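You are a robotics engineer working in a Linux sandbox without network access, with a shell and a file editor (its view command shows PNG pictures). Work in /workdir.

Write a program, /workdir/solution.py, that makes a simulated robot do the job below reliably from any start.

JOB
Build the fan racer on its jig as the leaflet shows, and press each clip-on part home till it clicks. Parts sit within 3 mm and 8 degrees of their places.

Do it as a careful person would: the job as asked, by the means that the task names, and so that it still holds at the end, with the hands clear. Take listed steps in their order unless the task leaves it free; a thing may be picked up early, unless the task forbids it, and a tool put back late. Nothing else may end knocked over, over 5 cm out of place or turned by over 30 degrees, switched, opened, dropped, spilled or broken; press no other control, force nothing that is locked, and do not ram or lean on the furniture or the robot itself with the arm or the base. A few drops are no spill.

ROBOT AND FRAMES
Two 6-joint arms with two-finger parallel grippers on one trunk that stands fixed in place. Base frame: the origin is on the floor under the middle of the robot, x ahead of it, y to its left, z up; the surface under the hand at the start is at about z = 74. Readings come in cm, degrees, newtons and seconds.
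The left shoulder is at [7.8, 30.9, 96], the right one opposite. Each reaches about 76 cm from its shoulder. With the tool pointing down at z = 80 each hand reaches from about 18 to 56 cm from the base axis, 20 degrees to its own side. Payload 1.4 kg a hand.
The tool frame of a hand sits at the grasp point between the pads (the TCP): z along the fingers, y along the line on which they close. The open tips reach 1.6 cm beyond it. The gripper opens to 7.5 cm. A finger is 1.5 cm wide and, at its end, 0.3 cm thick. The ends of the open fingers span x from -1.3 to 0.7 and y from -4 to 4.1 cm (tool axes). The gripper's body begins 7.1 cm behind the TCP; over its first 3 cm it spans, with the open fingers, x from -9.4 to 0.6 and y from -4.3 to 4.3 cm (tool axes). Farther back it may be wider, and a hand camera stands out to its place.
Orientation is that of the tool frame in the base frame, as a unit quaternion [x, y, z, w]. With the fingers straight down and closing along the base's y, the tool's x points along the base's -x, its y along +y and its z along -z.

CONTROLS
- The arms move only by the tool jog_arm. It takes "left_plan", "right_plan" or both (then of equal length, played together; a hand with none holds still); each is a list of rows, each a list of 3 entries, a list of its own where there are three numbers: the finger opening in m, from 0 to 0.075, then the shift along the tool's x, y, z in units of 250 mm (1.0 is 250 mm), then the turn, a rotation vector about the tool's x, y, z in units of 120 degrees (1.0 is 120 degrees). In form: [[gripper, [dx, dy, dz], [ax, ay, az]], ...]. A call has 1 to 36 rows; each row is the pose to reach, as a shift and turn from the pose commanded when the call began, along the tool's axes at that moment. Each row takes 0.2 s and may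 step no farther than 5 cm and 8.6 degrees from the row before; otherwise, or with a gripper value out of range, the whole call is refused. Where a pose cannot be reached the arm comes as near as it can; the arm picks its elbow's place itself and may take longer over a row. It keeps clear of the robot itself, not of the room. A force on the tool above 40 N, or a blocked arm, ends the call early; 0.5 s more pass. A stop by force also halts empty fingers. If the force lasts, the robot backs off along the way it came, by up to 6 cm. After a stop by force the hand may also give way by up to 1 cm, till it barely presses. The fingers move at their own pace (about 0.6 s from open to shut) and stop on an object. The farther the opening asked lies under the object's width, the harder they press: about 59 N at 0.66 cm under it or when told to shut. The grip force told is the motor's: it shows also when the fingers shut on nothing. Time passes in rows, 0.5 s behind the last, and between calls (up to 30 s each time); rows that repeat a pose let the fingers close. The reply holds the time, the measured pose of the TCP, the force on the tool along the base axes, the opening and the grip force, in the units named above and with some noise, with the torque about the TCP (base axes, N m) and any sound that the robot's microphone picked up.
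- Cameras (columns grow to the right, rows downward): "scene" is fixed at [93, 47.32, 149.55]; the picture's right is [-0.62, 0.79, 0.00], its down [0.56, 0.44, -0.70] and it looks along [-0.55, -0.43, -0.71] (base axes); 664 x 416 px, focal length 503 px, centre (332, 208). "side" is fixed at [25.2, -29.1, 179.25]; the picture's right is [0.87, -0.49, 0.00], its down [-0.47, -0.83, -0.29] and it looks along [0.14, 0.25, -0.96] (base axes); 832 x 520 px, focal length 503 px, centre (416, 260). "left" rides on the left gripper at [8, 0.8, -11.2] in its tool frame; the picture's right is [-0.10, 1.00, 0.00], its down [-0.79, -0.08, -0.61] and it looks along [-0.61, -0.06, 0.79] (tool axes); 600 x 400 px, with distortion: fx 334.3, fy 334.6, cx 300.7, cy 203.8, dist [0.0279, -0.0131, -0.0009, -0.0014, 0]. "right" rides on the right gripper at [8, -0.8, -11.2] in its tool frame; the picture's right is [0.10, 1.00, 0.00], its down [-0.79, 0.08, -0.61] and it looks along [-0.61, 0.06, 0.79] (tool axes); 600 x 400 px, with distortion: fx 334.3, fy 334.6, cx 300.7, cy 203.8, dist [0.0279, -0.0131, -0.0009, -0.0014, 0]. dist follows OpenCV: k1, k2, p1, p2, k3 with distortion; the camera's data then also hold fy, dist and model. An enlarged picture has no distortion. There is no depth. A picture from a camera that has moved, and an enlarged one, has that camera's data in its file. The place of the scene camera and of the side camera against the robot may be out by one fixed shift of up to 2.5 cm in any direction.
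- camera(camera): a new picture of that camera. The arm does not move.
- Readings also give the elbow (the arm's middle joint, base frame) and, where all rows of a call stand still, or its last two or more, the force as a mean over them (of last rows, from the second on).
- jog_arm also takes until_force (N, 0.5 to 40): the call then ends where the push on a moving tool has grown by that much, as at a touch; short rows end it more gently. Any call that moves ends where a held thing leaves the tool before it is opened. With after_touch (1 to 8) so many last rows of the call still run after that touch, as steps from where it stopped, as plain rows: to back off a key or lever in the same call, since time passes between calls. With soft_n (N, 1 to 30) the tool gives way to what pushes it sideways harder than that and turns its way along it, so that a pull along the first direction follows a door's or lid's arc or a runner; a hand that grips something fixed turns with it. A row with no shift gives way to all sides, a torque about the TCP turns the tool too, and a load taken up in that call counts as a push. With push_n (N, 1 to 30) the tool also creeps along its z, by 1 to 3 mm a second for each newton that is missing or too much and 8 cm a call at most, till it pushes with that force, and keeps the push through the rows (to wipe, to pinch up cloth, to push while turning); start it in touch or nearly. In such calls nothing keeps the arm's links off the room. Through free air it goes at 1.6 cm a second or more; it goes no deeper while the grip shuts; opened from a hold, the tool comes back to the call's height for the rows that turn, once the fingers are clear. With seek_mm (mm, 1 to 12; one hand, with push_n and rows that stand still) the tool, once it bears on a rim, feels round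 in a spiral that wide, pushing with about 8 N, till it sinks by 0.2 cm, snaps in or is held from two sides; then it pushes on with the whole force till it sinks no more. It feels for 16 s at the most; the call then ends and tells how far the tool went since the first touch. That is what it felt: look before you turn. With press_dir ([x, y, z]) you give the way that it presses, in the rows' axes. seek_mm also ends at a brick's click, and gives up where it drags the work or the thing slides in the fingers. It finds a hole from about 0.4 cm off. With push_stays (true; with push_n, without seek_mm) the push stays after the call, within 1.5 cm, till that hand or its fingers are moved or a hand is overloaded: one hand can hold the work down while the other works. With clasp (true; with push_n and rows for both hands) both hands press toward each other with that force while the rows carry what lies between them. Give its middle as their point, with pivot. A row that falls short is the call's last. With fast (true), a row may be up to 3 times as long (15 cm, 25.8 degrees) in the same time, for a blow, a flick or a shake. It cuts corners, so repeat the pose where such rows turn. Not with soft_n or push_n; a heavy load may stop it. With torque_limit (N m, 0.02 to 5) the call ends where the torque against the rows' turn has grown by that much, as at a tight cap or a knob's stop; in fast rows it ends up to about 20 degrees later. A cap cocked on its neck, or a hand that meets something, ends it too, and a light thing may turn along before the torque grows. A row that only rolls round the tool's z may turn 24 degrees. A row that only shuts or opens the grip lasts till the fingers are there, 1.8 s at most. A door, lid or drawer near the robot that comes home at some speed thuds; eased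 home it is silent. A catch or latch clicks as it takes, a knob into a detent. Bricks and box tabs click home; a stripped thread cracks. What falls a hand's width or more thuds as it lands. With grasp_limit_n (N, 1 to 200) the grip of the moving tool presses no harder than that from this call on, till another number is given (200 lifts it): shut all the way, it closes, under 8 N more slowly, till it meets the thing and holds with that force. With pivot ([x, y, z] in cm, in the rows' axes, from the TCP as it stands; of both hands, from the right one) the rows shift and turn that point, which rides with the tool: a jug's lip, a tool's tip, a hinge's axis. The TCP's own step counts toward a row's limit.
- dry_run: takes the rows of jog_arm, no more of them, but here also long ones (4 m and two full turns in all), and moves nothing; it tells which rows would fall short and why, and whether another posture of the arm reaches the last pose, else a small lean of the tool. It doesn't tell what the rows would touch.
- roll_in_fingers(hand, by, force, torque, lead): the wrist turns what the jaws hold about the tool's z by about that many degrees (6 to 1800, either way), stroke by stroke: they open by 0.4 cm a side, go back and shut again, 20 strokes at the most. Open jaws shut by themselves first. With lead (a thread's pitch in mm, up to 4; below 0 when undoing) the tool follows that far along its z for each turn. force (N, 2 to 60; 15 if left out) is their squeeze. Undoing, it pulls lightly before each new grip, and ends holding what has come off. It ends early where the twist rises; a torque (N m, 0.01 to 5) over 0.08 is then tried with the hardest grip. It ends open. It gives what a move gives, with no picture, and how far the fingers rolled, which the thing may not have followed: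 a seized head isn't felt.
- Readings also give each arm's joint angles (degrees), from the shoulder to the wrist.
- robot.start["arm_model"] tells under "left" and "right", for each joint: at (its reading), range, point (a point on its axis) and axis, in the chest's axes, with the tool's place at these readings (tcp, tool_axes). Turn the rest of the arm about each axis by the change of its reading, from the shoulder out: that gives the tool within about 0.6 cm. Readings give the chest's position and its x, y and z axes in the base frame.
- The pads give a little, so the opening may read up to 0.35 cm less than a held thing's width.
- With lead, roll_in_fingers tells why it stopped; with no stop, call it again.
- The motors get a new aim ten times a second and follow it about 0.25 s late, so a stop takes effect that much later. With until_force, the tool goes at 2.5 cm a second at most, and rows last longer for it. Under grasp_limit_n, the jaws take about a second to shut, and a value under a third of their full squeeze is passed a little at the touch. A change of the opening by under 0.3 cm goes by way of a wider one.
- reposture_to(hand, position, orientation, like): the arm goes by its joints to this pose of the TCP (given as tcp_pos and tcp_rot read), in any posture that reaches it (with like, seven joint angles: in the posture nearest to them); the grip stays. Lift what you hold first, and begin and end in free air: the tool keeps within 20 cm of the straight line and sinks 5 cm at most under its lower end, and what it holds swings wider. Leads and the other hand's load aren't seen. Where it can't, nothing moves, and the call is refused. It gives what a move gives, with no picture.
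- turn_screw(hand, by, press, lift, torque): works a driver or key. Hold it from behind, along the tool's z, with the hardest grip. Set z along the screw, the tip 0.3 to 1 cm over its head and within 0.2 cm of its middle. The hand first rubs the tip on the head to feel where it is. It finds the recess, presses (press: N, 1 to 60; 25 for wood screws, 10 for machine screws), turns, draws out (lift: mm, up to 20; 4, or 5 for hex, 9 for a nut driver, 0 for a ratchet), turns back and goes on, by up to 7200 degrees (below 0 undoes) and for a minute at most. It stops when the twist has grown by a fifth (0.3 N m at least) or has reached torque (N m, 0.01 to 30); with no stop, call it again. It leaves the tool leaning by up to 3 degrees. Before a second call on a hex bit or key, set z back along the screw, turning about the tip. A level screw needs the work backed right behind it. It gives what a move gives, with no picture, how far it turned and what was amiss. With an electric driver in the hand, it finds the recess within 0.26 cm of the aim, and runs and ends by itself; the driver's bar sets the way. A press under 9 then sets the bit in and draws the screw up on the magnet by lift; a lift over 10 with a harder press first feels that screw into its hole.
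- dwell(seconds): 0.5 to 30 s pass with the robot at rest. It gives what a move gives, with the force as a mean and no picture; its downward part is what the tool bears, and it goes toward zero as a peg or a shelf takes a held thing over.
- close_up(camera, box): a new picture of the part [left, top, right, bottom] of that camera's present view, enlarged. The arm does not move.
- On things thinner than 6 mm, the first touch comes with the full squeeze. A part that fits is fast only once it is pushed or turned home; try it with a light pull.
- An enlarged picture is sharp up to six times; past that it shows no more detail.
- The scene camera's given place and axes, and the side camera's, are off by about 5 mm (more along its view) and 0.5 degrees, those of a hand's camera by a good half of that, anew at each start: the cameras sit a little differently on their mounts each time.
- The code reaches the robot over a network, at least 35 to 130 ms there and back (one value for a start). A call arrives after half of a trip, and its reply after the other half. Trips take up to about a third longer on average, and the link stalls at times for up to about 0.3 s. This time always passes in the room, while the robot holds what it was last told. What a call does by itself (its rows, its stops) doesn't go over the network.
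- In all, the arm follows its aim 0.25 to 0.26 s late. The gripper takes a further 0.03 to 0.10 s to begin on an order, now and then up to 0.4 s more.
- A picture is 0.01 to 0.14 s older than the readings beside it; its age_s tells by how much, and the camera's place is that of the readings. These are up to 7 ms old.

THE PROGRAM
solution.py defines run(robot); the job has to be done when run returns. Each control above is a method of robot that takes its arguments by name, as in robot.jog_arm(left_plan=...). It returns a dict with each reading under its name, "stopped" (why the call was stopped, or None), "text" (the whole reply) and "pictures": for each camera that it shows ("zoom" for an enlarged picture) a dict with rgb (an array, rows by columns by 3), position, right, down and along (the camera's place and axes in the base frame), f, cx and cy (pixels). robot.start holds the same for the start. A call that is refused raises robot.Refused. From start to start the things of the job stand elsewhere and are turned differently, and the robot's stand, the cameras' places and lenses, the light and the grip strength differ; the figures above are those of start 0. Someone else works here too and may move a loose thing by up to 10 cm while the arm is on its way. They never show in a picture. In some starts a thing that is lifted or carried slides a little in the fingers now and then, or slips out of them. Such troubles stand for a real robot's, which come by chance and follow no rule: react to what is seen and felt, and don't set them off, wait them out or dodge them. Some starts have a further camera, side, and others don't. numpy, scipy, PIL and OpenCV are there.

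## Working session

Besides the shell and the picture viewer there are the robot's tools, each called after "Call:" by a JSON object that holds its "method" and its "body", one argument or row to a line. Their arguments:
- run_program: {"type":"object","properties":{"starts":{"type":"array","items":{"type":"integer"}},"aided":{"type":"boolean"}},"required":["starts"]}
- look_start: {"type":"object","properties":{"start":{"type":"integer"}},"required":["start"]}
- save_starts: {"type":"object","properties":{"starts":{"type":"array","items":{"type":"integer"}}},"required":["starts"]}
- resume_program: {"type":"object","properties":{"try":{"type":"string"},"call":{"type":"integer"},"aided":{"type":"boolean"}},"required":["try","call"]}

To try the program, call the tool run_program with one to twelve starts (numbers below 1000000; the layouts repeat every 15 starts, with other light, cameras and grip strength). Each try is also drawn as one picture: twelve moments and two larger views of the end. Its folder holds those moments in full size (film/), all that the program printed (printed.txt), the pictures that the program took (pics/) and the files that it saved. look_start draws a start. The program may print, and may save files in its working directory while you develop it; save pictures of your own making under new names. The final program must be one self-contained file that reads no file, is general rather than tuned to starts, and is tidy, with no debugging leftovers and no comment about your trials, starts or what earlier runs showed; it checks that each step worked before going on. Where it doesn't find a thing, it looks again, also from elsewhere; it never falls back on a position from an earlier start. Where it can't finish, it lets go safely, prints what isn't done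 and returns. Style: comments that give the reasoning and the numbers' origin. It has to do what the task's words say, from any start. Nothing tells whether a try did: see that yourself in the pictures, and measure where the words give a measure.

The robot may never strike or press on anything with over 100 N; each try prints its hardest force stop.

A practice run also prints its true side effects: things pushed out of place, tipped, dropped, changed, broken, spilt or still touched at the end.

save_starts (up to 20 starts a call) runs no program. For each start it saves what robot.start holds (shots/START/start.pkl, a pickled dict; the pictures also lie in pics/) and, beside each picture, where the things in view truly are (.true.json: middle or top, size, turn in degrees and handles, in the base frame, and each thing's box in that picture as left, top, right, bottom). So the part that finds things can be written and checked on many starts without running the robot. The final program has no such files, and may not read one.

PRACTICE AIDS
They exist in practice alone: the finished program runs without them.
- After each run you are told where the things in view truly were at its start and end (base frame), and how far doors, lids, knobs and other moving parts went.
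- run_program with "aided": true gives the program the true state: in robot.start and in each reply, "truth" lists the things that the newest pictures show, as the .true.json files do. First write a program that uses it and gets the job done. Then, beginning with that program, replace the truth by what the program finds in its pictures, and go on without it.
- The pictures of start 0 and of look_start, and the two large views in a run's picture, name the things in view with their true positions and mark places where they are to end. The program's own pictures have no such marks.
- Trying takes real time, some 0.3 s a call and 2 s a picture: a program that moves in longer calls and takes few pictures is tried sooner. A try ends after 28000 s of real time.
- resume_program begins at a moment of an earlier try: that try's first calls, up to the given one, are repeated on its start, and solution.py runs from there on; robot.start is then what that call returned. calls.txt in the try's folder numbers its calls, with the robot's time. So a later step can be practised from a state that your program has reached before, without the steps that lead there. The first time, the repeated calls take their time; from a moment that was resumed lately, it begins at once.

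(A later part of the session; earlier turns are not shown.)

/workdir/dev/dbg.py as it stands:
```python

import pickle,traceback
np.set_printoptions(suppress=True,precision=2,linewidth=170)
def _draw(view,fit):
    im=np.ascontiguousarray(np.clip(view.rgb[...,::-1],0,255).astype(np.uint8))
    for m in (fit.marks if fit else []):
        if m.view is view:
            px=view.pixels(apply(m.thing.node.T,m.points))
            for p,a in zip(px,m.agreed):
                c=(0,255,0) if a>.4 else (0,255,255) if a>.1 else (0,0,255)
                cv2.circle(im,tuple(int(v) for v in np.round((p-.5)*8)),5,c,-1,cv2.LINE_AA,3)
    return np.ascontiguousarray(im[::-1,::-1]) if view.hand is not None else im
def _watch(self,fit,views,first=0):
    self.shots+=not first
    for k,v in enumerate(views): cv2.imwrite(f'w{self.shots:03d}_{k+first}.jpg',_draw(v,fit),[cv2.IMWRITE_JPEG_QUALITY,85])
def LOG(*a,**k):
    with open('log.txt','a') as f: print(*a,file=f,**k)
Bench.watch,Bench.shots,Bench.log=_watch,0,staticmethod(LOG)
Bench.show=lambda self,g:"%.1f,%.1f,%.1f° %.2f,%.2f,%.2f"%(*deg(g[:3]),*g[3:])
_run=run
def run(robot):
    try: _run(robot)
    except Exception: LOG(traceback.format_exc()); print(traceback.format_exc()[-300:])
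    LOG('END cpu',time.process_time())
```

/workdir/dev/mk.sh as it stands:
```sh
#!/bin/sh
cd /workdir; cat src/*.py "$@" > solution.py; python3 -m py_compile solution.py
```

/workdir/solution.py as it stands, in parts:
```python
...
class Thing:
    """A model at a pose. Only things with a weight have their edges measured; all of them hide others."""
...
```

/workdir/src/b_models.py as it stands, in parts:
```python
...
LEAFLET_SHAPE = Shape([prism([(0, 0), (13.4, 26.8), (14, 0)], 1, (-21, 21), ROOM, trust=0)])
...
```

```bash
cd /workdir && dev/mk.sh dev/dbg.py
```

```text
(no output)
```

Call:
{"method": "run_program", "body": {
  "starts": [2,8]
}}

```text
start 2: the program ran to its end; ended at 98 s after 50 calls; force stops 0; side effects: none; picture: runs/020_start2/film.png
truly, at the start (base frame, cm): racer wheel set middle [38.0, 39.9, 76.6], turned 179.0 degrees; racer wheel set middle [53.2, 38.2, 76.6], turned 127.0 degrees; racer battery middle [31.7, -19.3, 76.0], turned -121.0 degrees; racer motor middle [55.5, -30.8, 76.6], turned -180.0 degrees; axle keeper middle [38.8, 30.0, 75.9], turned -76.0 degrees; axle keeper middle [43.8, 32.2, 75.9], turned 29.0 degrees; bumper middle [27.5, 15.8, 75.0], turned -10.0 degrees; marker lamp middle [44.3, 37.9, 74.9], turned -167.0 degrees; marker lamp middle [31.1, 8.9, 76.1], turned -170.0 degrees; battery strap middle [43.1, 5.4, 76.3], turned 155.0 degrees; power jumper middle [57.8, -4.3, 76.2], turned 67.0 degrees; motor pylon middle [58.9, 3.6, 77.2], turned 97.0 degrees; motor clamp middle [32.4, -1.4, 76.7], turned 43.0 degrees; pink propeller middle [46.2, -30.0, 76.7], turned -90.0 degrees; fan guard middle [45.0, -22.0, 79.4], turned -90.0 degrees; tail fin middle [60.1, -34.3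, 78.9], turned -92.0 degrees
truly, at the end (base frame, cm): racer wheel set middle [38.0, 39.9, 76.6], turned 179.0 degrees; racer wheel set middle [53.2, 38.2, 76.6], turned 127.0 degrees; racer battery middle [31.7, -19.3, 76.0], turned -121.0 degrees; racer motor middle [55.5, -30.8, 76.6], turned -180.0 degrees; axle keeper middle [38.8, 30.0, 75.9], turned -76.0 degrees; axle keeper middle [43.8, 32.2, 75.9], turned 29.0 degrees; bumper middle [27.5, 15.8, 75.0], turned -10.0 degrees; marker lamp middle [44.3, 37.9, 74.9], turned -167.0 degrees; marker lamp middle [31.1, 8.9, 76.1], turned -170.0 degrees; battery strap middle [43.1, 5.4, 76.3], turned 155.0 degrees; power jumper middle [57.8, -4.3, 76.2], turned 67.0 degrees; motor pylon middle [58.9, 3.6, 77.2], turned 97.0 degrees; motor clamp middle [32.4, -1.4, 76.7], turned 43.0 degrees; pink propeller middle [46.2, -30.0, 76.7], turned -90.0 degrees; fan guard middle [45.0, -22.0, 79.4], turned -90.0 degrees; tail fin middle [60.1, -34.3, 78.9], turned -92.0 degrees
self.node = node if isinstance(node, Node) else Node(node)
                                                    ~~~~^^^^^^
  File "solution.py", line 489, in __init__
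    self.T, self.prior = T.copy(), T.copy()
                         ^^^^^^
AttributeError: 'NoneType' object has no attribute 'copy'

start 8: the program ran to its end; ended at 74 s after 44 calls; force stops 0; side effects: none; picture: runs/020_start8/film.png
truly, at the start (base frame, cm): racer wheel set middle [30.9, 32.5, 76.6], turned 95.0 degrees; racer wheel set middle [57.9, 10.5, 77.1], turned 110.0 degrees; racer battery middle [42.5, 9.1, 76.0], turned -21.0 degrees; racer motor middle [55.5, -30.8, 76.6], turned -180.0 degrees; axle keeper middle [39.2, 38.7, 75.4], turned -34.0 degrees; axle keeper middle [32.7, 14.5, 75.9], turned -39.0 degrees; bumper middle [47.3, 38.3, 75.5], turned -90.0 degrees; marker lamp middle [58.5, 17.3, 76.1], turned -177.0 degrees; marker lamp middle [40.1, 26.7, 76.1], turned 170.0 degrees; battery strap middle [35.1, -22.1, 76.3], turned -152.0 degrees; power jumper middle [41.4, -6.6, 76.2], turned 37.0 degrees; motor pylon middle [33.3, -36.0, 77.2], turned 36.0 degrees; motor clamp middle [40.2, -16.7, 76.7], turned 141.0 degrees; pink propeller middle [46.2, -30.0, 76.7], turned -90.0 degrees; fan guard middle [45.0, -22.0, 79.4], turned -90.0 degrees; tail fin middle [32.4, -9.9, 78.9], turned 49.0 degrees
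truly, at the end (base frame, cm): racer wheel set middle [30.9, 32.5, 76.6], turned 95.0 degrees; racer wheel set middle [57.9, 10.5, 77.1], turned 110.0 degrees; racer battery middle [42.5, 9.1, 76.0], turned -21.0 degrees; racer motor middle [55.5, -30.8, 76.6], turned -180.0 degrees; axle keeper middle [39.2, 38.7, 75.4], turned -34.0 degrees; axle keeper middle [32.7, 14.5, 75.9], turned -39.0 degrees; bumper middle [47.3, 38.3, 75.5], turned -90.0 degrees; marker lamp middle [58.5, 17.3, 76.1], turned -177.0 degrees; marker lamp middle [40.1, 26.7, 76.1], turned 170.0 degrees; battery strap middle [35.1, -22.1, 76.3], turned -152.0 degrees; power jumper middle [41.4, -6.6, 76.2], turned 37.0 degrees; motor pylon middle [33.3, -36.0, 77.2], turned 36.0 degrees; motor clamp middle [40.2, -16.7, 76.7], turned 141.0 degrees; pink propeller middle [46.2, -30.0, 76.7], turned -90.0 degrees; fan guard middle [45.0, -22.0, 79.4], turned -90.0 degrees; tail fin middle [32.4, -9.9, 78.9], turned 49.0 degrees
self.node = node if isinstance(node, Node) else Node(node)
                                                    ~~~~^^^^^^
  File "solution.py", line 489, in __init__
    self.T, self.prior = T.copy(), T.copy()
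                         ^^^^^^
AttributeError: 'NoneType' object has no attribute 'copy'
```

```bash
cd /workdir; cat runs/020_start2/log.txt runs/020_start8/log.txt 2>/dev/null || find runs/020_start2 | head -30; cat src/c_fit.py
```

```text
cal right 0.57 [-0.5  -0.55  0.06] [-0.2  -0.36  0.16 -0.68 -1.14  0.93]
cal left 0.53 [ 0.11 -0.72  0.21] [ 1.03  0.73 -0.63  0.96 -1.83 -1.28]
Traceback (most recent call last):
  File "solution.py", line 2411, in run
    try: _run(robot)
         ~~~~^^^^^^^
  File "solution.py", line 2381, in run
    job.begin()
    ~~~~~~~~~^^
  File "solution.py", line 2228, in begin
    self.survey(self.mat[:3, 3], 100)
    ~~~~~~~~~~~^^^^^^^^^^^^^^^^^^^^^^
  File "solution.py", line 2003, in survey
    clues = self.clues(views)
  File "solution.py", line 1987, in clues
    known = [part for part in self.parts if part is not but] + [Thing(LEAFLET_SHAPE, self.leaflet)] * (self.leaflet is not None)
                                                                ~~~~~^^^^^^^^^^^^^^^^^^^^^^^^^^^^^
  File "solution.py", line 502, in __init__
    self.node = node if isinstance(node, Node) else Node(node)
                                                    ~~~~^^^^^^
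  File "solution.py", line 489, in __init__
    self.T, self.prior = T.copy(), T.copy()
                         ^^^^^^
AttributeError: 'NoneType' object has no attribute 'copy'

END cpu 4.970973065
cal right 0.56 [-1.72 -0.73  0.13] [ 0.32 -0.84  0.34  1.12 -1.33 -2.13]
cal left 0.6 [-1.72 -0.41 -0.05] [-0.32 -1.36  1.33 -0.42 -1.54 -3.81]
Traceback (most recent call last):
  File "solution.py", line 2411, in run
    try: _run(robot)
         ~~~~^^^^^^^
  File "solution.py", line 2381, in run
    job.begin()
    ~~~~~~~~~^^
  File "solution.py", line 2228, in begin
    self.survey(self.mat[:3, 3], 100)
    ~~~~~~~~~~~^^^^^^^^^^^^^^^^^^^^^^
  File "solution.py", line 2003, in survey
    clues = self.clues(views)
  File "solution.py", line 1987, in clues
    known = [part for part in self.parts if part is not but] + [Thing(LEAFLET_SHAPE, self.leaflet)] * (self.leaflet is not None)
                                                                ~~~~~^^^^^^^^^^^^^^^^^^^^^^^^^^^^^
  File "solution.py", line 502, in __init__
    self.node = node if isinstance(node, Node) else Node(node)
                                                    ~~~~^^^^^^
  File "solution.py", line 489, in __init__
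    self.T, self.prior = T.copy(), T.copy()
                         ^^^^^^
AttributeError: 'NoneType' object has no attribute 'copy'

END cpu 4.648692007

# ---------------------------------------------------------------------------------------------
# Measuring: the edges of the models are fitted to the edges in the pictures.
# ---------------------------------------------------------------------------------------------
class Node:
    """An unknown pose, with what is believed about it before any picture is looked at."""

    def __init__(self, T, cm=None, degrees=None, spread=None):
        self.T, self.prior = T.copy(), T.copy()
        self.free = cm is not None or spread is not None
        if cm is not None:
            spread = np.diag(np.r_[rad(np.ones(3) * degrees), np.ones(3) * cm] ** 2)
        self.spread = spread if self.free else np.zeros((6, 6))
        self.firmness = np.linalg.inv(spread) if self.free else None


class Thing:
    """A model at a pose. Only things with a weight have their edges measured; all of them hide others."""

    def __init__(self, shape, node, weight=1.0, lines=None):
        self.shape, self.weight, self.lines = shape, weight, lines
        self.node = node if isinstance(node, Node) else Node(node)


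def camera_pose(picture):
    u, _, v = np.linalg.svd(np.array([picture["right"], picture["down"], picture["along"]], float).T)
    return pose(u @ v, picture["position"])


def tones(rgb):
    """Two hues and the brightness as logarithms, so that light and colour cast only add to them."""
    r, g, b = np.moveaxis(np.log(np.asarray(rgb, np.float32) + 8), -1, 0)
    return np.stack([r - g, b - g, (r + g + b) / 3], -1)


class View:
    """A picture without distortion, the node of its camera, and the fingers that stand in its way."""

    def __init__(self, picture, eye, tint=(0, 0, 0), hand=None):
        rgb = np.ascontiguousarray(picture["rgb"][..., :3])
        self.f, self.centre = float(picture["f"]), np.array([picture["cx"], picture["cy"]], float)
        if picture.get("dist") is not None:
            K = np.array([[self.f, 0, self.centre[0] - 0.5], [0, self.f, self.centre[1] - 0.5], [0, 0, 1]])
            raw = K.copy()
            raw[1, 1] = picture.get("fy", self.f)
            rgb = cv2.undistort(rgb, raw, np.array(picture["dist"], float), None, K)
        self.rgb = cv2.GaussianBlur(rgb.astype(np.float32), (0, 0), 0.7)
        self.size = np.array(rgb.shape[1::-1])
        self.eye, self.tint, self.hand = eye, np.array(tint, float), hand

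    def pixels(self, points):
        inside = apply(inv(self.eye.T), points)
        return inside[..., :2] / np.maximum(inside[..., 2:], 1e-3) * self.f + self.centre

    def rays(self, pixels):
        flat = (np.asarray(pixels, float) - self.centre) / self.f
        return unit(np.concatenate([flat, np.ones(flat.shape[:-1] + (1,))], -1)) @ self.eye.T[:3, :3].T

    def grid(self, cell):
        return np.stack(np.meshgrid(*((np.arange(n // cell) + 0.5) * cell for n in self.size)), -1)

    def holds(self, pixels, margin=0):
        return ((pixels > margin) & (pixels < self.size - margin)).all(-1)

    def colours(self, pixels):
        where = np.asarray(pixels - 0.5, np.float32).reshape(len(pixels), -1, 2)
        found = cv2.remap(self.rgb, where, None, cv2.INTER_LINEAR, borderMode=cv2.BORDER_REPLICATE)
        return found.reshape(pixels.shape[:-1] + (3,))

    def solids(self, things):
        found = [(t.shape, t.node.T) for t in things]
        return found + [(self.hand[0], self.eye.T @ self.hand[1])] if self.hand else found


def model_edges(thing, origin):
    """The outlines and creases of a thing as seen from origin: their ends, the way out of the
    solid, whether each is an outline, whether it is smooth, its rounding and how far it is trusted."""
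    T, found = thing.node.T, []
    o = (origin - T[:3, 3]) @ T[:3, :3]
    for piece in thing.shape:
        if not piece.trust:
            continue
        a, b = piece.normals[piece.sides[:, 0]], piece.normals[piece.sides[:, 1]]
        to = o - piece.ends[:, 0]
        front_a, front_b = (a * to).sum(1) > 0, (b * to).sum(1) > 0
        outline = front_a != front_b
        crease = front_a & front_b & ((a * b).sum(1) < 0.8) & (not piece.smooth)     # it bends by over 37 degrees
        keep = outline | crease
        ends, outline, mean = piece.ends[keep], outline[keep], unit(a + b)[keep]
        across = unit(np.cross(ends[:, 1] - ends[:, 0], to[keep]))
        across *= np.where((across * mean).sum(1) < 0, -1, 1)[:, None]
        ends = ends + piece.rounding * np.where(outline[:, None], across, mean)[:, None]
        found.append(np.c_[ends.reshape(-1, 6), across, outline,
                           np.full((len(ends), 3), (piece.smooth, piece.rounding, piece.trust))])
    found = np.vstack(found) if found else np.zeros((0, 13))
    ends, out = apply(T, found[:, :6].reshape(-1, 2, 3)), found[:, 6:9] @ T[:3, :3].T
    return ends, out, *(found[:, 9:11].T > 0), *found[:, 11:].T


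def spaced(view, ends, spacing):
    """Points about spacing pixels apart on those parts of some segments that lie in the view, and
    the segment of each."""
    inside = apply(inv(view.eye.T), ends)
    low, high = np.zeros(len(ends)), np.ones(len(ends))
    (left, top), (right, bottom) = (4 - view.centre) / view.f, (view.size - 4 - view.centre) / view.f
    for wall in ((1, 0, -left), (-1, 0, right), (0, 1, -top), (0, -1, bottom)):
        a, b = (inside @ wall).T
        cut = a / np.where(np.abs(a - b) < 1e-9, 1e-9, a - b)
        low, high = np.where(a < 0, np.maximum(low, cut), low), np.where(b < 0, np.minimum(high, cut), high)
        high[(a < 0) & (b < 0)] = -1
    cuts = np.c_[low, np.maximum(low, high)]
    tips = inside[:, :1] + cuts[..., None] * (inside[:, 1:] - inside[:, :1])
    depth = np.maximum(tips[..., 2], 1e-3)
    length = norm(np.diff(tips[..., :2] / depth[..., None], axis=1)[:, 0], axis=1) * view.f
    golden = np.arange(len(ends)) * 0.618 % 1      # short segments take turns at getting a point
    counts = np.where(high > low, np.minimum(length / spacing + golden, 40), 0).astype(int)
    which = np.repeat(np.arange(len(ends)), counts)
    s = (np.arange(len(which)) - np.repeat(np.cumsum(counts) - counts, counts) + 0.5) / counts[which]
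    s = s * depth[which, 0] / (s * depth[which, 0] + (1 - s) * depth[which, 1])     # evenly in the picture
    s = cuts[which, 0] + s * (cuts[which, 1] - cuts[which, 0])
    return ends[which, 0] + s[:, None] * (ends[which, 1] - ends[which, 0]), which


class Marks:
    """Points on the visible edges (or printed lines) of one thing in one view, and where they are found."""

    def __init__(self, view, things, thing, spacing, printed=False):
        self.view, self.thing, self.printed = view, thing, printed
        origin, T = view.eye.T[:3, 3], thing.node.T
        if printed:
            ends = apply(T, thing.lines)
            out, outline = np.cross(ends[:, 1] - ends[:, 0], EZ), np.zeros(len(ends), bool)
            smooth, rounding, trust = outline, np.zeros(len(ends)), np.ones(len(ends))
        else:
            ends, out, outline, smooth, rounding, trust = model_edges(thing, origin)
        points, which = spaced(view, ends, spacing)
        self.count = len(points)
        if not self.count:
            return
        far = norm(points - origin, axis=1)
        pixels = view.pixels(points)
        along = unit(view.pixels(points + 0.01 * unit(ends[which, 1] - ends[which, 0])) - pixels)
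        across = along[:, ::-1] * (1, -1)
        across *= np.where(((view.pixels(points + 0.01 * unit(out[which])) - pixels) * across).sum(1) < 0, -1, 1)[:, None]
        # A ray to each side tells whether the edge is in sight and which colours meet there.
        side = (1.5 + 0.5 * rounding[which] * view.f / far)[:, None] * across
        side = side * 4 if printed else side
        solids, me = view.solids(things), things.index(thing)
        hits = cast(origin, view.rays(np.vstack([pixels - side, pixels + side])), solids)
        reach, who, paint, normal = (h.reshape(2, self.count, *h.shape[1:]) for h in hits)
        slack = 0.25 + 8 * norm(side, axis=1) * far / view.f
        keep = (who[0] == me) & (np.abs(reach[0] - far) < slack) & (reach[1] > far - slack)
        keep &= (who[1] == me) | (outline[which] & (reach[1] > far - 0.3))
        keep &= (paint[1] != HIDDEN) & (paint[0] != HIDDEN)
        if printed:
            keep &= (paint == MAT).all(0)
        else:
            keep &= (paint[0] != paint[1]) | (((normal[0] * normal[1]).sum(1) < 0.85) & ~smooth[which])
        self.count = int(keep.sum())
        self.points, self.across = apply(inv(T), points[keep]), across[keep]
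        self.paint, self.lit = paint[:, keep], normal[:, keep, 2]
        self.scale = view.f / far[keep]
        # The points of one edge err together, so a long edge counts for less than their number.
        crowd = np.bincount(which[keep], minlength=1)[which[keep]] * spacing / self.scale
        self.trust = trust[which[keep]] * thing.weight * spacing / self.scale / np.sqrt(0.3 * np.maximum(crowd, 0.3))
        self.trust = np.minimum(self.trust, thing.weight) * np.where(self.paint[0] == self.paint[1], 0.4, 1)

    def search(self, reach):
        """Finds the likeliest edge within reach pixels across each point."""
        view = self.view
        self.pixels = view.pixels(apply(self.thing.node.T, self.points))
        steps = np.arange(-reach - 4, reach + 5)
        grid = self.pixels[:, None] + steps[:, None] * self.across[:, None]
        along = (self.across[:, ::-1] * (1, -1))[:, None]
        rgb = sum(view.colours(grid + k * along) for k in (-2, 0, 2)) / 3
        tone = tones(rgb) - view.tint
        at = lambda a, k: a[:, 3 + k:len(steps) - 3 + k]
        if self.printed:
            light = tone[..., 2]
            strength = at(light, 0) - (at(light, -3) + at(light, 3)) / 2
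            ridge = at(light, 0) - np.maximum(at(light, -3), at(light, 3))
            hue = ((at(tone, 3) + at(tone, -3))[..., :2] / 2 - TONES[MAT, :2]) / 0.2
            score = np.clip(ridge / 0.06, 0, 1) * np.exp(-0.5 * (hue ** 2).sum(-1))
        else:
            inner, outer = (at(tone, -2) + at(tone, -3)) / 2, (at(tone, 2) + at(tone, 3)) / 2
            strength = norm(at(rgb, 1) - at(rgb, -1), axis=-1) / (at(rgb, 0).mean(-1) + 25) ** 0.5
            want, play = TONES[self.paint][:, :, None], PLAY[self.paint][:, :, None]
            same = (self.paint[0] == self.paint[1])[:, None, None]
            step = want[0] - want[1] + 0.4 * (self.lit[0] - self.lit[1])[:, None, None] * EZ
            bleed = 0.2 * norm(step[..., :2], axis=-1, keepdims=True)     # a bright paint tints its neighbour
            miss = ((inner - outer - step) / (np.hypot(*play) * np.where(same, (1, 1, 0.7), 1) + bleed)) ** 2
            for seen, k in ((inner, 0), (outer, 1)):
                miss[..., :2] += 0.5 * ((seen - want[k])[..., :2] / (np.hypot(play[k][..., :2], 0.06) + bleed)) ** 2
            score = strength ** 2 / (strength ** 2 + 0.6) / (1 + miss.sum(-1) / 6) ** 3
        before, here, after = strength[:, :-2], strength[:, 1:-1], strength[:, 2:]
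        score = score[:, 1:-1] * ((here >= before) & (here > after)) * view.holds(grid[:, 4:-4], 3)
        best = (score / (1 + (steps[4:-4] / reach) ** 2)).argmax(1)
        before, here, after, self.score = (a[np.arange(self.count), best] for a in (before, here, after, score))
        self.offset = steps[4:-4][best] + 0.5 * (after - before) / np.maximum(2 * here - before - after, 1e-6)
        self.score = np.minimum(self.score / 0.5, 1)

    def errors(self):
        """How far the found edges lie from the model's (pixels), and how that changes as a point moves."""
        view, points = self.view, apply(self.thing.node.T, self.points)
        inside = apply(inv(view.eye.T), points)
        error = self.offset - ((view.pixels(points) - self.pixels) * self.across).sum(1)
        slope = np.c_[self.across, -(self.across * inside[:, :2]).sum(1) / inside[:, 2]] * view.f / inside[:, 2:]
        return error, slope @ view.eye.T[:3, :3].T, points

    def noise(self):
        """An edge is found to about half a pixel, and the models are right to about 0.15 mm."""
        return np.hypot(0.45, 0.015 * self.scale)


class Tie:
    """The belief that one node (a held part) keeps the pose relative in the frame of another (a camera)."""

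    def __init__(self, carrier, rider, relative, spread):
        self.carrier, self.rider, self.relative, self.firmness = carrier, rider, relative, np.linalg.inv(spread)

    def terms(self):
        R, arm = self.carrier.T[:3, :3], self.rider.T[:3, 3] - self.carrier.T[:3, 3]
        by_rider = np.kron(np.eye(2), R.T)
        by_carrier = -by_rider @ np.block([[np.eye(3), np.zeros((3, 3))], [-skew(arm), np.eye(3)]])
        return gap(inv(self.carrier.T) @ self.rider.T, self.relative), by_carrier, by_rider


class Fit:
    """Fits all free nodes of some views and things at once, searching ever closer (reaches, in cm at
    the thing) to where the last round left the edges."""

    def __init__(self, views, things, reaches=(0.5, 0.25, 0.12, 0.06), tie=None, spacing=7):
        nodes = [v.eye for v in views] + [t.node for t in things] + ([tie.carrier, tie.rider] if tie else [])
        self.nodes = [n for n in dict.fromkeys(nodes) if n.free]
        self.tie = tie
        for reach in reaches:
            self.marks = []
            for view, thing in product(views, things):
                if thing.weight and (view.eye.free or thing.node.free or not self.nodes):
                    sparse = spacing if thing.node.free else 2 * spacing
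                    self.marks.append(Marks(view, things, thing, sparse))
                    if thing.lines is not None and reach < 1.6:     # farther off, one line passes for the next
                        self.marks.append(Marks(view, things, thing, sparse, printed=True))
            self.marks = [m for m in self.marks if m.count]
            for m in self.marks:
                m.reach = int(np.clip(reach * np.median(m.scale), 3, 60))
                m.search(m.reach)
            for narrowing in (1, 0.5, 0.25, 0.15):
                self.improve(narrowing)

    def span(self, node):
        k = 6 * self.nodes.index(node)
        return slice(k, k + 6)

    def improve(self, narrowing):
        """One Gauss-Newton step, in which edges that are far off count for little."""
        n = 6 * len(self.nodes)
        H, g = np.zeros((n, n)), np.zeros(n)
        for node in self.nodes:
            H[self.span(node), self.span(node)] += node.firmness
            g[self.span(node)] += node.firmness @ gap(node.prior, node.T)
        for m in self.marks:
            error, slope, points = m.errors()
            noise = m.noise()
            m.agreed = m.score / (1 + (error / np.maximum(2.5 * noise, narrowing * m.reach)) ** 2) ** 2
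            J = np.zeros((m.count, n))
            for node, sign in ((m.thing.node, 1), (m.view.eye, -1)):
                if node.free:
                    J[:, self.span(node)] += sign * np.c_[np.cross(points - node.T[:3, 3], slope), slope]
            weighted = J.T * (m.agreed * m.trust / noise ** 2)
            H, g = H + weighted @ J, g + weighted @ error
        if self.tie:
            error, J = self.tie_terms()
            H, g = H + J.T @ self.tie.firmness @ J, g - J.T @ self.tie.firmness @ error
        self.spread = np.linalg.inv(H)
        step = self.spread @ g
        for node in self.nodes:
            node.T = nudged(node.T, step[self.span(node)])
            node.spread = self.spread[self.span(node), self.span(node)]

    def tie_terms(self):
        error, by_carrier, by_rider = self.tie.terms()
        J = np.zeros((6, 6 * len(self.nodes)))
        for node, by in ((self.tie.carrier, by_carrier), (self.tie.rider, by_rider)):
            if node.free:
                J[:, self.span(node)] = by
        return error, J

    def support(self, thing=None, view=None, printed=False):
        """The share of the expected edges that was found in its place, how many were expected, and their weight."""
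        chosen = [m for m in self.marks
                  if thing in (None, m.thing) and view in (None, m.view) and m.printed == printed]
        total = sum(m.trust.sum() for m in chosen)
        return sum((m.agreed * m.trust).sum() for m in chosen) / max(total, 1e-6), sum(m.count for m in chosen), total


def mat_tint(view, things):
    """The colour cast and exposure of a view: how far the mat in it lies from its usual tone."""
    grid = view.grid(20).reshape(-1, 2)
    on_mat = cast(view.eye.T[:3, 3], view.rays(grid), view.solids(things))[2] == MAT
    found = tones(view.colours(grid[on_mat])) - TONES[MAT] if on_mat.sum() > 25 else view.tint[None]
    green = found[:, 0] < np.percentile(found[:, 0], 15) + 0.12     # whatever else may be there is redder
    return np.median(found[green], 0)


def paint_likes(rgb, tint):
    """For each pixel, how like each paint it is. The tails are heavy because of sheen and reflections."""
    tone, weights = (tones(rgb) - tint).astype(np.float32), PLAY ** -2
    terms = np.concatenate([tone ** 2, tone, np.ones_like(tone[..., :1])], -1)
    miss = terms @ np.c_[weights, -2 * weights * TONES, (weights * TONES ** 2).sum(1)].T.astype(np.float32)
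    return (1 + miss / 8) ** -5.5 / PLAY.prod(1).astype(np.float32)


def paint_odds(rgb, tint):
    """For each pixel, how likely each of the plain paints is."""
    like = paint_likes(rgb, tint)
    like[..., [HIDDEN, CHROME, PRINT, HOLE]] = 0
    return like / like.sum(-1, keepdims=True)


def align_roughly(view, things, rng):
    """Moves a camera, within what is believed of it, to where the colours of its picture agree best with
    the things. The edge fit takes over from there."""
    eye, cell = view.eye, view.size[0] / 100
    columns, rows = np.meshgrid(*(np.arange(cell / 2, n, cell) for n in view.size))
    rays = view.rays(np.c_[columns.ravel(), rows.ravel()])
    reach, who, paint, _ = cast(eye.T[:3, 3], rays, view.solids(things))
    painted = paint.reshape(rows.shape).astype(np.float32)
    hidden = cv2.dilate((painted == HIDDEN).astype(np.uint8), np.ones((3, 3))) > 0
    kernel = np.ones((9, 9))
    border = (cv2.dilate(painted, kernel) != cv2.erode(painted, kernel)) & ~hidden & (painted >= 0)
    chosen = rng.permutation(np.flatnonzero(border))[:1500]
    if len(chosen) < 50:
        return
    points, paint = eye.T[:3, 3] + rays[chosen] * reach[chosen, None], paint[chosen]
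    weight = np.bincount(paint)[paint] ** -0.4      # small patches tell more than their size
    odds = paint_odds(cv2.resize(view.rgb, None, fx=2 / cell, fy=2 / cell, interpolation=cv2.INTER_AREA), view.tint)
    for alike in ([WOOD, BOARD, LABEL, BRASS], [WHITE, LABEL, STEEL], [BLACK, STEEL], [ORANGE, COPPER]):
        odds[..., alike] = np.maximum(odds[..., alike], 0.7 * odds[..., alike].sum(-1, keepdims=True))
    odds[..., [CHROME, PRINT]] = odds[..., [MAT, BLUE]]
    blind = cv2.resize(hidden.astype(np.uint8), odds.shape[1::-1], interpolation=cv2.INTER_NEAREST) > 0
    odds[blind] = 0.4
    mean, spread, firmness = np.zeros(6), 2 * eye.spread, np.linalg.inv(eye.spread)
    for blur in (3, 2.5, 2, 1.5, 1, 1):
        soft = cv2.copyMakeBorder(cv2.GaussianBlur(odds.astype(np.float32), (0, 0), blur), 1, 1, 1, 1, cv2.BORDER_CONSTANT)
        soft[[0, -1]] = soft[:, [0, -1]] = 0.4
        twists = rng.multivariate_normal(mean, spread, 400)
        turns = Rotation.from_rotvec(twists[:, :3]).as_matrix() @ eye.T[:3, :3]
        inside = (points - eye.T[:3, 3] - twists[:, None, 3:]) @ turns
        at = (inside[..., :2] / np.maximum(inside[..., 2:], 1e-3) * view.f + view.centre) * 2 / cell + 1
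        at = np.clip(at, 0, np.array(soft.shape[1::-1]) - 1).astype(int)
        score = soft[at[..., 1], at[..., 0], paint] @ weight / weight.sum()
        best = twists[np.argsort(0.001 * (twists @ firmness * twists).sum(1) - score)[:30]]
        mean, spread = best.mean(0), 1.3 * np.cov(best.T) + 0.003 * eye.spread
    eye.T = nudged(eye.T, mean)
```

```bash
cd /workdir && cat src/f_find.py
```

```text
# ---------------------------------------------------------------------------------------------
# Finding the mat, the leaflet and the parts by their colours and outlines.
# ---------------------------------------------------------------------------------------------
def level_grid(xs, ys, z):
    return np.stack(np.meshgrid(xs, ys, [z], indexing="ij"), -1)[:, :, 0]


def find_mat(picture):
    """Roughly where a fixed camera sees the mat: where a rectangle of its size covers most green and least wood."""
    view, places, found = View(picture, Node(camera_pose(picture))), level_grid(np.arange(10, 100, 0.5), np.arange(-75, 75, 0.5), MAT_Z), []
    for cast_ in ((0, 0, 0), (0.1, -0.1, 0), (-0.07, 0.08, 0)):       # plain, warm and cold light
        odds = paint_odds(view.rgb, cast_)
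        seen = cv2.remap(odds[..., MAT] - odds[..., WOOD], view.pixels(places).astype(np.float32), None, cv2.INTER_LINEAR)
        merit = cv2.blur(seen, tuple(int(4 * half) for half in MAT_HALF[::-1]), borderType=cv2.BORDER_CONSTANT)
        found.append((merit.max(), shift(*places.reshape(-1, 3)[merit.argmax()])))
    return max(found, key=lambda pair: pair[0])


class Clues:
    """What each spot of a view says for (up to 1) or against (down to -1) a part of each paint being there,
    rather than the mat, the table or the chassis. Hidden spots and those of known parts say nothing."""
    CELL = 2

    def __init__(self, view, fixed, known=()):
        self.view, grid = view, view.grid(self.CELL)
        self.rays = view.rays(grid.reshape(-1, 2))
        behind = cast(view.eye.T[:3, 3], self.rays, view.solids(fixed))[2].reshape(grid.shape[:2])
        like = paint_likes(view.colours(grid), view.tint)
        like[..., ROOM] = (like[..., [ROOM, STEEL, WHITE, BLACK]] * (1, 0.6, 1, 0.25)).max(-1)     # the floor is grey, the robot black
        behind[behind < 0] = ROOM
        ground = np.zeros(behind.shape, np.float32)
        for paint in np.unique(behind):     # the model's edges may be a spot off
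            ground = np.maximum(ground, like[..., paint] * cv2.dilate((behind == paint).astype(np.uint8), np.ones((3, 3))))
        other = 0.2 * like.max(-1)
        says = (like - (ground + 0.4 * other)[..., None]) / (like + (ground + other)[..., None])
        says[..., CHROME] = 0       # it mirrors the mat
        self.says, self.open = np.moveaxis(says, -1, 0)[:HIDDEN].astype(np.float16), np.ones(behind.shape, bool)
        border = np.pad(np.zeros(np.subtract(behind.shape, 2), bool), 1, constant_values=True)
        self.hush(border | (behind == HIDDEN))
        for thing in known:
            self.cover(thing)

    def hush(self, spots):
        spots = cv2.dilate(spots.astype(np.uint8), np.ones((3, 3))) > 0
        self.says[:, spots], self.open[spots] = 0, False

    def cover(self, thing):
        self.hush((cast(self.view.eye.T[:3, 3], self.rays, [(thing.shape, thing.node.T)])[1] == 0).reshape(self.open.shape))

    def spots(self, points):
        """The rows and columns of some points; the border takes all that lie outside."""
        at = np.clip(self.view.pixels(points) / self.CELL, 0, np.array(self.open.shape[::-1]) - 1).astype(int)
        return at[..., 1], at[..., 0]

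    def worth(self, point, radius):
        """How well it shows what lies round a point."""
        distance = norm(self.view.eye.T[:3, 3] - point)
        return self.open[self.spots(point + radius * ALL_ROUND * (1, 1, 0.5))].mean() ** 2 * min(self.view.f / distance / 14, 1)

    def judge(self, shape, point, blur):
        """A function that tells for some poses near a point how many square cm speak for the shape and how many it covers."""
        middles, paints, areas = shape.skin
        view, used, (height, width) = self.view, np.unique(paints), self.open.shape
        sigma = blur * view.f / norm(view.eye.T[:3, 3] - point) / self.CELL
        maps = np.array([cv2.GaussianBlur(self.says[p].astype(np.float32), (0, 0), sigma) for p in used])
        maps[:, [0, -1]] = maps[:, :, [0, -1]] = 0
        layer, maps = (np.searchsorted(used, paints) * height * width).astype(np.int32), maps.ravel()
        lens = np.array([[view.f, 0, view.centre[0]], [0, view.f, view.centre[1]], [0, 0, self.CELL]]) @ inv(view.eye.T)[:3]
        points = np.c_[middles, np.ones(len(middles))].T.astype(np.float32)

        def rate(poses):
            u, v, depth = ((lens @ poses).astype(np.float32).reshape(-1, 4) @ points).reshape(len(poses), 3, -1).swapaxes(0, 1)
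            spot = layer + np.clip(v / depth, 0, height - 1).astype(np.int32) * width + np.clip(u / depth, 0, width - 1).astype(np.int32)
            to_eye = unit(((view.eye.T[:3, 3] - poses[:, :3, 3])[:, None] @ poses[:, :3, :3])[:, 0] - shape.middle)
            near = np.exp(30 * (to_eye @ ALL_ROUND.T - 1)).astype(np.float32)
            shown = near / near.sum(1, keepdims=True) @ areas
            return (shown * maps[spot]).sum(1), shown.sum(1)
        return rate


def mean_say(clues, points, paint):
    """What the views that see them say on the whole about a paint at some points."""
    total, count = 0, 0.3
    for clue in clues:
        spots = clue.spots(points)
        weight = clue.open[spots] * np.minimum(35 / norm(points - clue.view.eye.T[:3, 3], axis=-1), 1) ** 2
        total, count = total + weight * clue.says[paint][spots], count + weight
    return total / count


def find_leaflet(clues, mat):
    """The leaflet's pose, from where its white lower margin ends on the table; None if that isn't seen."""
    xs, ys = np.arange(15, 36, 0.25), np.arange(-48, 48, 0.25)
    white = mean_say(clues, apply(mat, level_grid(xs, ys, TABLE_Z - MAT_Z)), WHITE).astype(np.float32)
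    found = []
    for yaw in np.arange(-16, 16.1, 0.5):
        x, y, _ = np.moveaxis(apply(turn(EZ, -yaw), level_grid(np.arange(-36, 37) / 4, np.arange(-100, 101) / 4, 0)), -1, 0)
        inside, around = (x > 0) & (x < 2) & (np.abs(y) < 21), (x > -1.5) & (x < 2) & (np.abs(y) < 24)
        merit = cv2.filter2D(white, -1, (inside / inside.sum() - (around ^ inside) / (around ^ inside).sum()).astype(np.float32),
                             borderType=cv2.BORDER_CONSTANT)
        row, column = np.unravel_index(merit.argmax(), merit.shape)
        found.append((merit.max(), mat @ shift(xs[row], ys[column], TABLE_Z - MAT_Z) @ turn(EZ, yaw)))
    merit, T = max(found, key=lambda pair: pair[0])
    return T if merit > 0.6 else None


def patches(clues, places, paint):
    """The patches of a paint among a grid of places, largest first, each as its points."""
    heat = cv2.blur(mean_say(clues, places, paint).astype(np.float32), (2, 2))
    count, labels = cv2.connectedComponents(cv2.dilate((heat > 0.12).astype(np.uint8), np.ones((3, 3))))
    found = [places[(labels == k) & (heat > 0.12)] for k in range(1, count)]
    return sorted(found, key=len, reverse=True)[:8]


def best_clues(clues, point, radius, count):
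    """The few views that show a place best, from directions that differ."""
    worths, chosen = np.array([clue.worth(point, radius) for clue in clues]), []
    directions = unit([clue.view.eye.T[:3, 3] - point for clue in clues])
    least = 0.2 * worths.max()
    while len(chosen) < count and worths.max() > least:
        best = worths.argmax()
        chosen.append(clues[best])
        worths *= 1 - 0.5 * np.exp(12 * (directions @ directions[best] - 1))
        worths[best] = 0
    return chosen


def is_gone(clues, thing):
    """Whether some view that has a good sight of a thing's place shows the bare ground there, and none shows the thing."""
    centre = apply(thing.node.T, thing.shape.middle)
    says = [np.divide(*clue.judge(thing.shape, centre, 0.25)(thing.node.T[None]))[0]
            for clue in clues if clue.worth(centre, thing.shape.radius) > 0.35]
    return bool(says) and max(says) < -0.25


CUBE = np.array([pose(R) for R in Rotation.create_group("O").as_matrix()])


class Search:
    """Tries a shape in many poses on a patch, and breeds those that the clues speak for."""

    def __init__(self, kind, clues, patch, ground, rng):
        self.kind, self.ground, self.rng = KINDS[kind], ground, rng
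        self.shape = shape = SHAPES[kind]
        self.point, count = patch.mean(0), 900
        self.clues = best_clues(clues, self.point, min(shape.radius, 3), 4)
        self.merit, self.share, self.poses = 0, 0, []
        if not self.clues:
            return
        # Most parts stand upright or lean a little; some lie on another side.
        poses = np.where(rng.random((count, 1, 1)) < 0.6, np.eye(4), rng.choice(CUBE, count))
        poses = self.turned(poses, rng.normal(0, 0.35, (count, 3)) * (rng.random((count, 1)) < 0.4))
        poses = self.turned(poses, rng.uniform(-np.pi, np.pi, (count, 1)) * EZ)
        middles, paints, _ = shape.skin
        anchors = (rng.choice(middles[paints == self.kind.paint], count) - shape.middle) * rng.random((count, 1)) ** 0.5 + shape.middle
        poses[:, :3, 3] = rng.choice(patch, count) - (poses[:, :3, :3] @ anchors[..., None])[..., 0]
        poses = self.rested(poses)
        for blur, kept, step, rounds in ((0.4, 30, 1.0, 3), (0.25, 12, 0.45, 4), (0.15, 5, 0.2, 5)):
            self.judges = [clue.judge(shape, self.point, blur) for clue in self.clues]
            poses = self.distinct(poses, self.rate(poses)[0], kept)
            for _ in range(rounds):
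                poses = self.bred(poses, step)
        merits, areas = self.rate(poses)
        self.poses, self.merit, self.share = poses[np.argsort(-merits)], merits.max(), merits.max() / areas[merits.argmax()]

    def rate(self, poses):
        """The clues' mean verdict, less a little for lying askew and for floating or sinking, and all for being off the table."""
        merit, area = np.mean([judge(poses) for judge in self.judges], 0)
        askew = np.minimum(np.arccos(np.clip(np.abs(poses[:, 2, :3]).max(1), 0, 1)) / 0.15, 1) + (poses[:, 2, 2] < 0.7)
        off = self.ground.height(poses[:, :3, :3] @ self.shape.middle + poses[:, :3, 3]) < TABLE_Z - 1
        return merit - area * (0.015 * askew + 0.06 * np.minimum(np.abs(self.heights(poses)), 2) + off), area

    def heights(self, poses):
        points = np.vstack([self.shape.skin[0][::3], self.shape.hull[::len(self.shape.hull) // 50 + 1]])
        return self.ground.clearance(points @ poses[:, :3, :3].swapaxes(1, 2) + poses[:, None, :3, 3], 0)

    def rested(self, poses, which=1):
        poses[:, 2, 3] -= self.heights(poses) * which
        return poses

    def turned(self, poses, vectors):
        """Each pose turned about the shape's middle."""
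        new = poses.copy()
        new[:, :3, :3] = Rotation.from_rotvec(vectors).as_matrix() @ poses[:, :3, :3]
        new[:, :3, 3] += (poses[:, :3, :3] - new[:, :3, :3]) @ self.shape.middle
        return new

    def distinct(self, poses, merits, count):
        poses, kept = poses[np.argsort(-merits)], []
        while len(poses) and len(kept) < count:
            kept.append(poses[0])
            poses = poses[norm((poses - poses[0])[:, :3], axis=(1, 2)) > 0.6]
        return np.array(kept)

    def bred(self, poses, step, brood=14):
        young, rng = np.repeat(poses, brood, 0), self.rng
        size = step * rng.uniform(0.3, 1.3, (len(young), 1))
        size[::brood] = 0
        young = self.turned(young, rng.normal(0, 0.3, (len(young), 3)) * size * np.where(rng.random(size.shape) < 0.5, 1, EZ))
        young[:, :3, 3] += rng.normal(0, 0.5, (len(young), 3)) * size
        young = self.rested(young, (rng.random(len(young)) < 0.75) & (size[:, 0] > 0))
        return young[self.rate(young)[0].reshape(-1, brood).argmax(1) + brood * np.arange(len(poses))]

    def rivals(self):
        """The best pose, and those others that the colours can hardly tell from it: it may be the other way round."""
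        best, about = self.poses[0], shift(*self.shape.middle)
        turned = np.vstack([self.poses, self.rested(best @ about @ CUBE @ inv(about))])
        for step in (0.3, 0.2):
            turned = self.bred(turned, step, 8)
        merits, areas = self.rate(turned)
        kept = []
        for k in np.argsort(-merits):
            if merits[k] > merits.max() - 0.13 * areas[k] and not any(self.kind.same(turned[k], T) for T in kept):
                kept.append(turned[k])
        return [self.kind.righted(T) for T in kept[:8]]


class Verdict:
    """The pose of a part that some close views bear out best, the share of its edges that they show there
    (support), and by how much it beats the next best way that the part might lie (margin)."""

    def __init__(self, search, views, others):
        self.search, self.views, self.others = search, views, others
        tried = [self.fitted(T) for T in search.rivals()]
        for _ in range(3):      # the colours may leave a leaning part some ten degrees off, too far for the edges to pull it in
            best = self.ranked(tried)[0]
            if best.support < 0.35:
                tried += [self.fitted(T) for T in search.turned(np.array([best.T] * 6), search.rng.normal(0, 0.15, (6, 3)))]
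                about = shift(*search.shape.middle)
                tried.append(self.fitted(self.ranked(tried)[0].T @ about @ turn(EZ, 180) @ inv(about)))
        best, *rest = self.ranked(tried)
        self.T, self.support = search.kind.righted(best.T), best.support
        self.margin = min((best.score - other.score for other in rest if not search.kind.same(other.T, best.T)), default=1)

    def fitted(self, T):
        thing = Thing(self.search.shape, Node(T, 0.3, 8))
        support, _, weight = Fit(self.views, self.others + [thing], (0.35, 0.18, 0.08)).support(thing)
        merit, area = self.search.rate(thing.node.T[None])
        return SimpleNamespace(T=thing.node.T, support=support, weight=weight, merit=merit[0], area=area[0])

    def ranked(self, tried):
        """Edges that are found speak for a pose and missing ones against it (some 15 % are found by chance);
        its colours count too, and so does standing upright."""
        weight, area = (max(np.mean([getattr(t, name) for t in tried]), 1e-6) for name in ("weight", "area"))
        for t in tried:
            upright = self.search.kind.righted(t.T)[2, 2] > 0.7
            t.score = (t.support - 0.15) * t.weight / weight + 0.5 * t.merit / area + 0.08 * upright
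        return sorted(tried, key=lambda t: -t.score)


def identify(clues, places, kinds, ground, rng, shunned=()):
    """Finds as many as it can of some parts among a grid of places, as pairs of kind and pose. Parts of one
    colour vie for the patches: the pairing that explains most wins. Shunned are pairs of a kind and a point."""
    kinds, found = list(kinds), []
    while kinds:
        seen = {paint: patches(clues, places, paint) for paint in {KINDS[kind].paint for kind in kinds}}
        searches = [(kind, Search(kind, clues, patch, ground, rng)) for kind in dict.fromkeys(kinds) for patch in seen[KINDS[kind].paint]]
        taken, waiting = [], set()
        for kind, search in sorted(searches, key=lambda pair: -pair[1].merit):
            if search.share < 0.1 or kind not in kinds or kind in waiting:
                continue
            shape, T = search.shape, search.kind.righted(search.poses[0])
            centre = apply(T, shape.middle)
            if any(kind == other and norm(centre - point) < 2.5 for other, point in shunned):
                continue
            if any(norm(centre - point) < 0.7 * (shape.radius + radius) for point, radius in taken):
                waiting.add(kind)       # it is tried again without what has been explained
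                continue
            taken.append((centre, shape.radius))
            found.append((kind, T))
            kinds.remove(kind)
            for clue in clues:
                clue.cover(Thing(shape, T))
        if not taken:
            break
    return found
```

```bash
cd /workdir && python3 - <<'E'
import re
p='src/g_bench.py'; s=open(p).read()
s=s.replace("""        known = [part for part in self.parts if part is not but] + [Thing(LEAFLET_SHAPE, self.leaflet)] * (self.leaflet is not None)
""","""        known = [part for part in self.parts if part is not but] + ([] if self.leaflet is None else [Thing(LEAFLET_SHAPE, self.leaflet)])
""")
open(p,'w').write(s)
E
dev/mk.sh dev/dbg.py; python3 -m pyflakes solution.py 2>&1 | head; cat dev/w.py
```

```text
python3.13: No module named pyflakes
import sys,glob,cv2
sys.path.insert(0,'/workdir/dev'); from mont import mont
a=sys.argv[1:]; d=glob.glob(f'/workdir/runs/{a[0]}*')[0]; cols,w=int(a[1]),int(a[2]); ims=[]
for x in a[3:]:
    n,k=(x.split('.')+['1'])[:2]; f=glob.glob(f'{d}/**/w{int(n):03d}_{k}.jpg',recursive=True) or glob.glob(f'{d}/**/w{int(n):03d}_0.jpg',recursive=True)
    ims.append(cv2.imread(f[0]))
mont(ims,cols,w,w*2//3,labels=a[3:])
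```

Call:
{"method": "run_program", "body": {
  "starts": [2,8]
}}

```text
start 2: the program ran to its end; ended at 952 s after 839 calls; force stops 0; side effects: none; picture: runs/021_start2/film.png
truly, at the start (base frame, cm): racer wheel set middle [38.0, 39.9, 76.6], turned 179.0 degrees; racer wheel set middle [53.2, 38.2, 76.6], turned 127.0 degrees; racer battery middle [31.7, -19.3, 76.0], turned -121.0 degrees; racer motor middle [55.5, -30.8, 76.6], turned -180.0 degrees; axle keeper middle [38.8, 30.0, 75.9], turned -76.0 degrees; axle keeper middle [43.8, 32.2, 75.9], turned 29.0 degrees; bumper middle [27.5, 15.8, 75.0], turned -10.0 degrees; marker lamp middle [44.3, 37.9, 74.9], turned -167.0 degrees; marker lamp middle [31.1, 8.9, 76.1], turned -170.0 degrees; battery strap middle [43.1, 5.4, 76.3], turned 155.0 degrees; power jumper middle [57.8, -4.3, 76.2], turned 67.0 degrees; motor pylon middle [58.9, 3.6, 77.2], turned 97.0 degrees; motor clamp middle [32.4, -1.4, 76.7], turned 43.0 degrees; pink propeller middle [46.2, -30.0, 76.7], turned -90.0 degrees; fan guard middle [45.0, -22.0, 79.4], turned -90.0 degrees; tail fin middle [60.1, -34.3, 78.9], turned -92.0 degrees
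truly, at the end (base frame, cm): racer wheel set middle [49.8, 9.0, 77.2], turned 90.0 degrees; racer wheel set middle [49.8, -2.0, 77.2], turned 90.0 degrees; racer battery middle [49.9, 4.3, 77.6], turned -90.0 degrees; racer motor middle [55.5, -33.3, 76.6], turned -180.0 degrees; axle keeper middle [50.0, 9.0, 77.4], turned -90.0 degrees; axle keeper middle [50.0, -2.0, 77.4], turned -90.0 degrees; bumper middle [49.9, 12.4, 77.6], turned -91.0 degrees; marker lamp middle [48.0, 12.4, 78.8], turned -3.0 degrees; marker lamp middle [51.8, 12.3, 78.8], turned 56.0 degrees; battery strap middle [49.9, 4.5, 77.8], turned 90.0 degrees; power jumper middle [50.0, 0.7, 77.6], turned 90.0 degrees; motor pylon middle [50.0, -5.6, 78.6], turned -90.0 degrees; motor clamp middle [32.4, -1.4, 76.7], turned 43.0 degrees; pink propeller middle [46.2, -30.0, 76.7], turned -90.0 degrees; fan guard middle [45.0, -22.0, 79.4], turned -90.0 degrees; tail fin middle [60.1, -34.3, 78.9], turned -92.0 degrees
Not fitted: motor, clamp, propeller, fin, guard

start 8: the program ran to its end; ended at 754 s after 663 calls; force stops 0; side effects: none; picture: runs/021_start8/film.png
truly, at the start (base frame, cm): racer wheel set middle [30.9, 32.5, 76.6], turned 95.0 degrees; racer wheel set middle [57.9, 10.5, 77.1], turned 110.0 degrees; racer battery middle [42.5, 9.1, 76.0], turned -21.0 degrees; racer motor middle [55.5, -30.8, 76.6], turned -180.0 degrees; axle keeper middle [39.2, 38.7, 75.4], turned -34.0 degrees; axle keeper middle [32.7, 14.5, 75.9], turned -39.0 degrees; bumper middle [47.3, 38.3, 75.5], turned -90.0 degrees; marker lamp middle [58.5, 17.3, 76.1], turned -177.0 degrees; marker lamp middle [40.1, 26.7, 76.1], turned 170.0 degrees; battery strap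 middle [35.1, -22.1, 76.3], turned -152.0 degrees; power jumper middle [41.4, -6.6, 76.2], turned 37.0 degrees; motor pylon middle [33.3, -36.0, 77.2], turned 36.0 degrees; motor clamp middle [40.2, -16.7, 76.7], turned 141.0 degrees; pink propeller middle [46.2, -30.0, 76.7], turned -90.0 degrees; fan guard middle [45.0, -22.0, 79.4], turned -90.0 degrees; tail fin middle [32.4, -9.9, 78.9], turned 49.0 degrees
truly, at the end (base frame, cm): racer wheel set middle [49.9, -2.0, 77.2], turned 90.0 degrees; racer wheel set middle [49.8, 8.9, 77.2], turned 90.0 degrees; racer battery middle [49.9, 4.5, 77.4], turned -90.0 degrees; racer motor middle [55.6, -33.4, 76.6], turned -179.0 degrees; axle keeper middle [50.0, -2.0, 77.4], turned -90.0 degrees; axle keeper middle [49.9, 9.0, 77.3], turned -90.0 degrees; bumper middle [50.0, 12.4, 77.6], turned 91.0 degrees; marker lamp middle [48.1, 12.3, 78.8], turned 161.0 degrees; marker lamp middle [51.9, 12.4, 78.8], turned 31.0 degrees; battery strap middle [50.0, 4.5, 77.7], turned -90.0 degrees; power jumper middle [50.0, 0.6, 77.6], turned 90.0 degrees; motor pylon middle [50.0, -5.7, 78.6], turned -92.0 degrees; motor clamp middle [40.2, -16.7, 76.7], turned 141.0 degrees; pink propeller middle [46.2, -30.0, 76.7], turned -90.0 degrees; fan guard middle [45.0, -22.0, 79.4], turned -90.0 degrees; tail fin middle [32.4, -9.9, 78.9], turned 49.0 degrees
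Not fitted: motor, clamp, propeller, fin, guard
```

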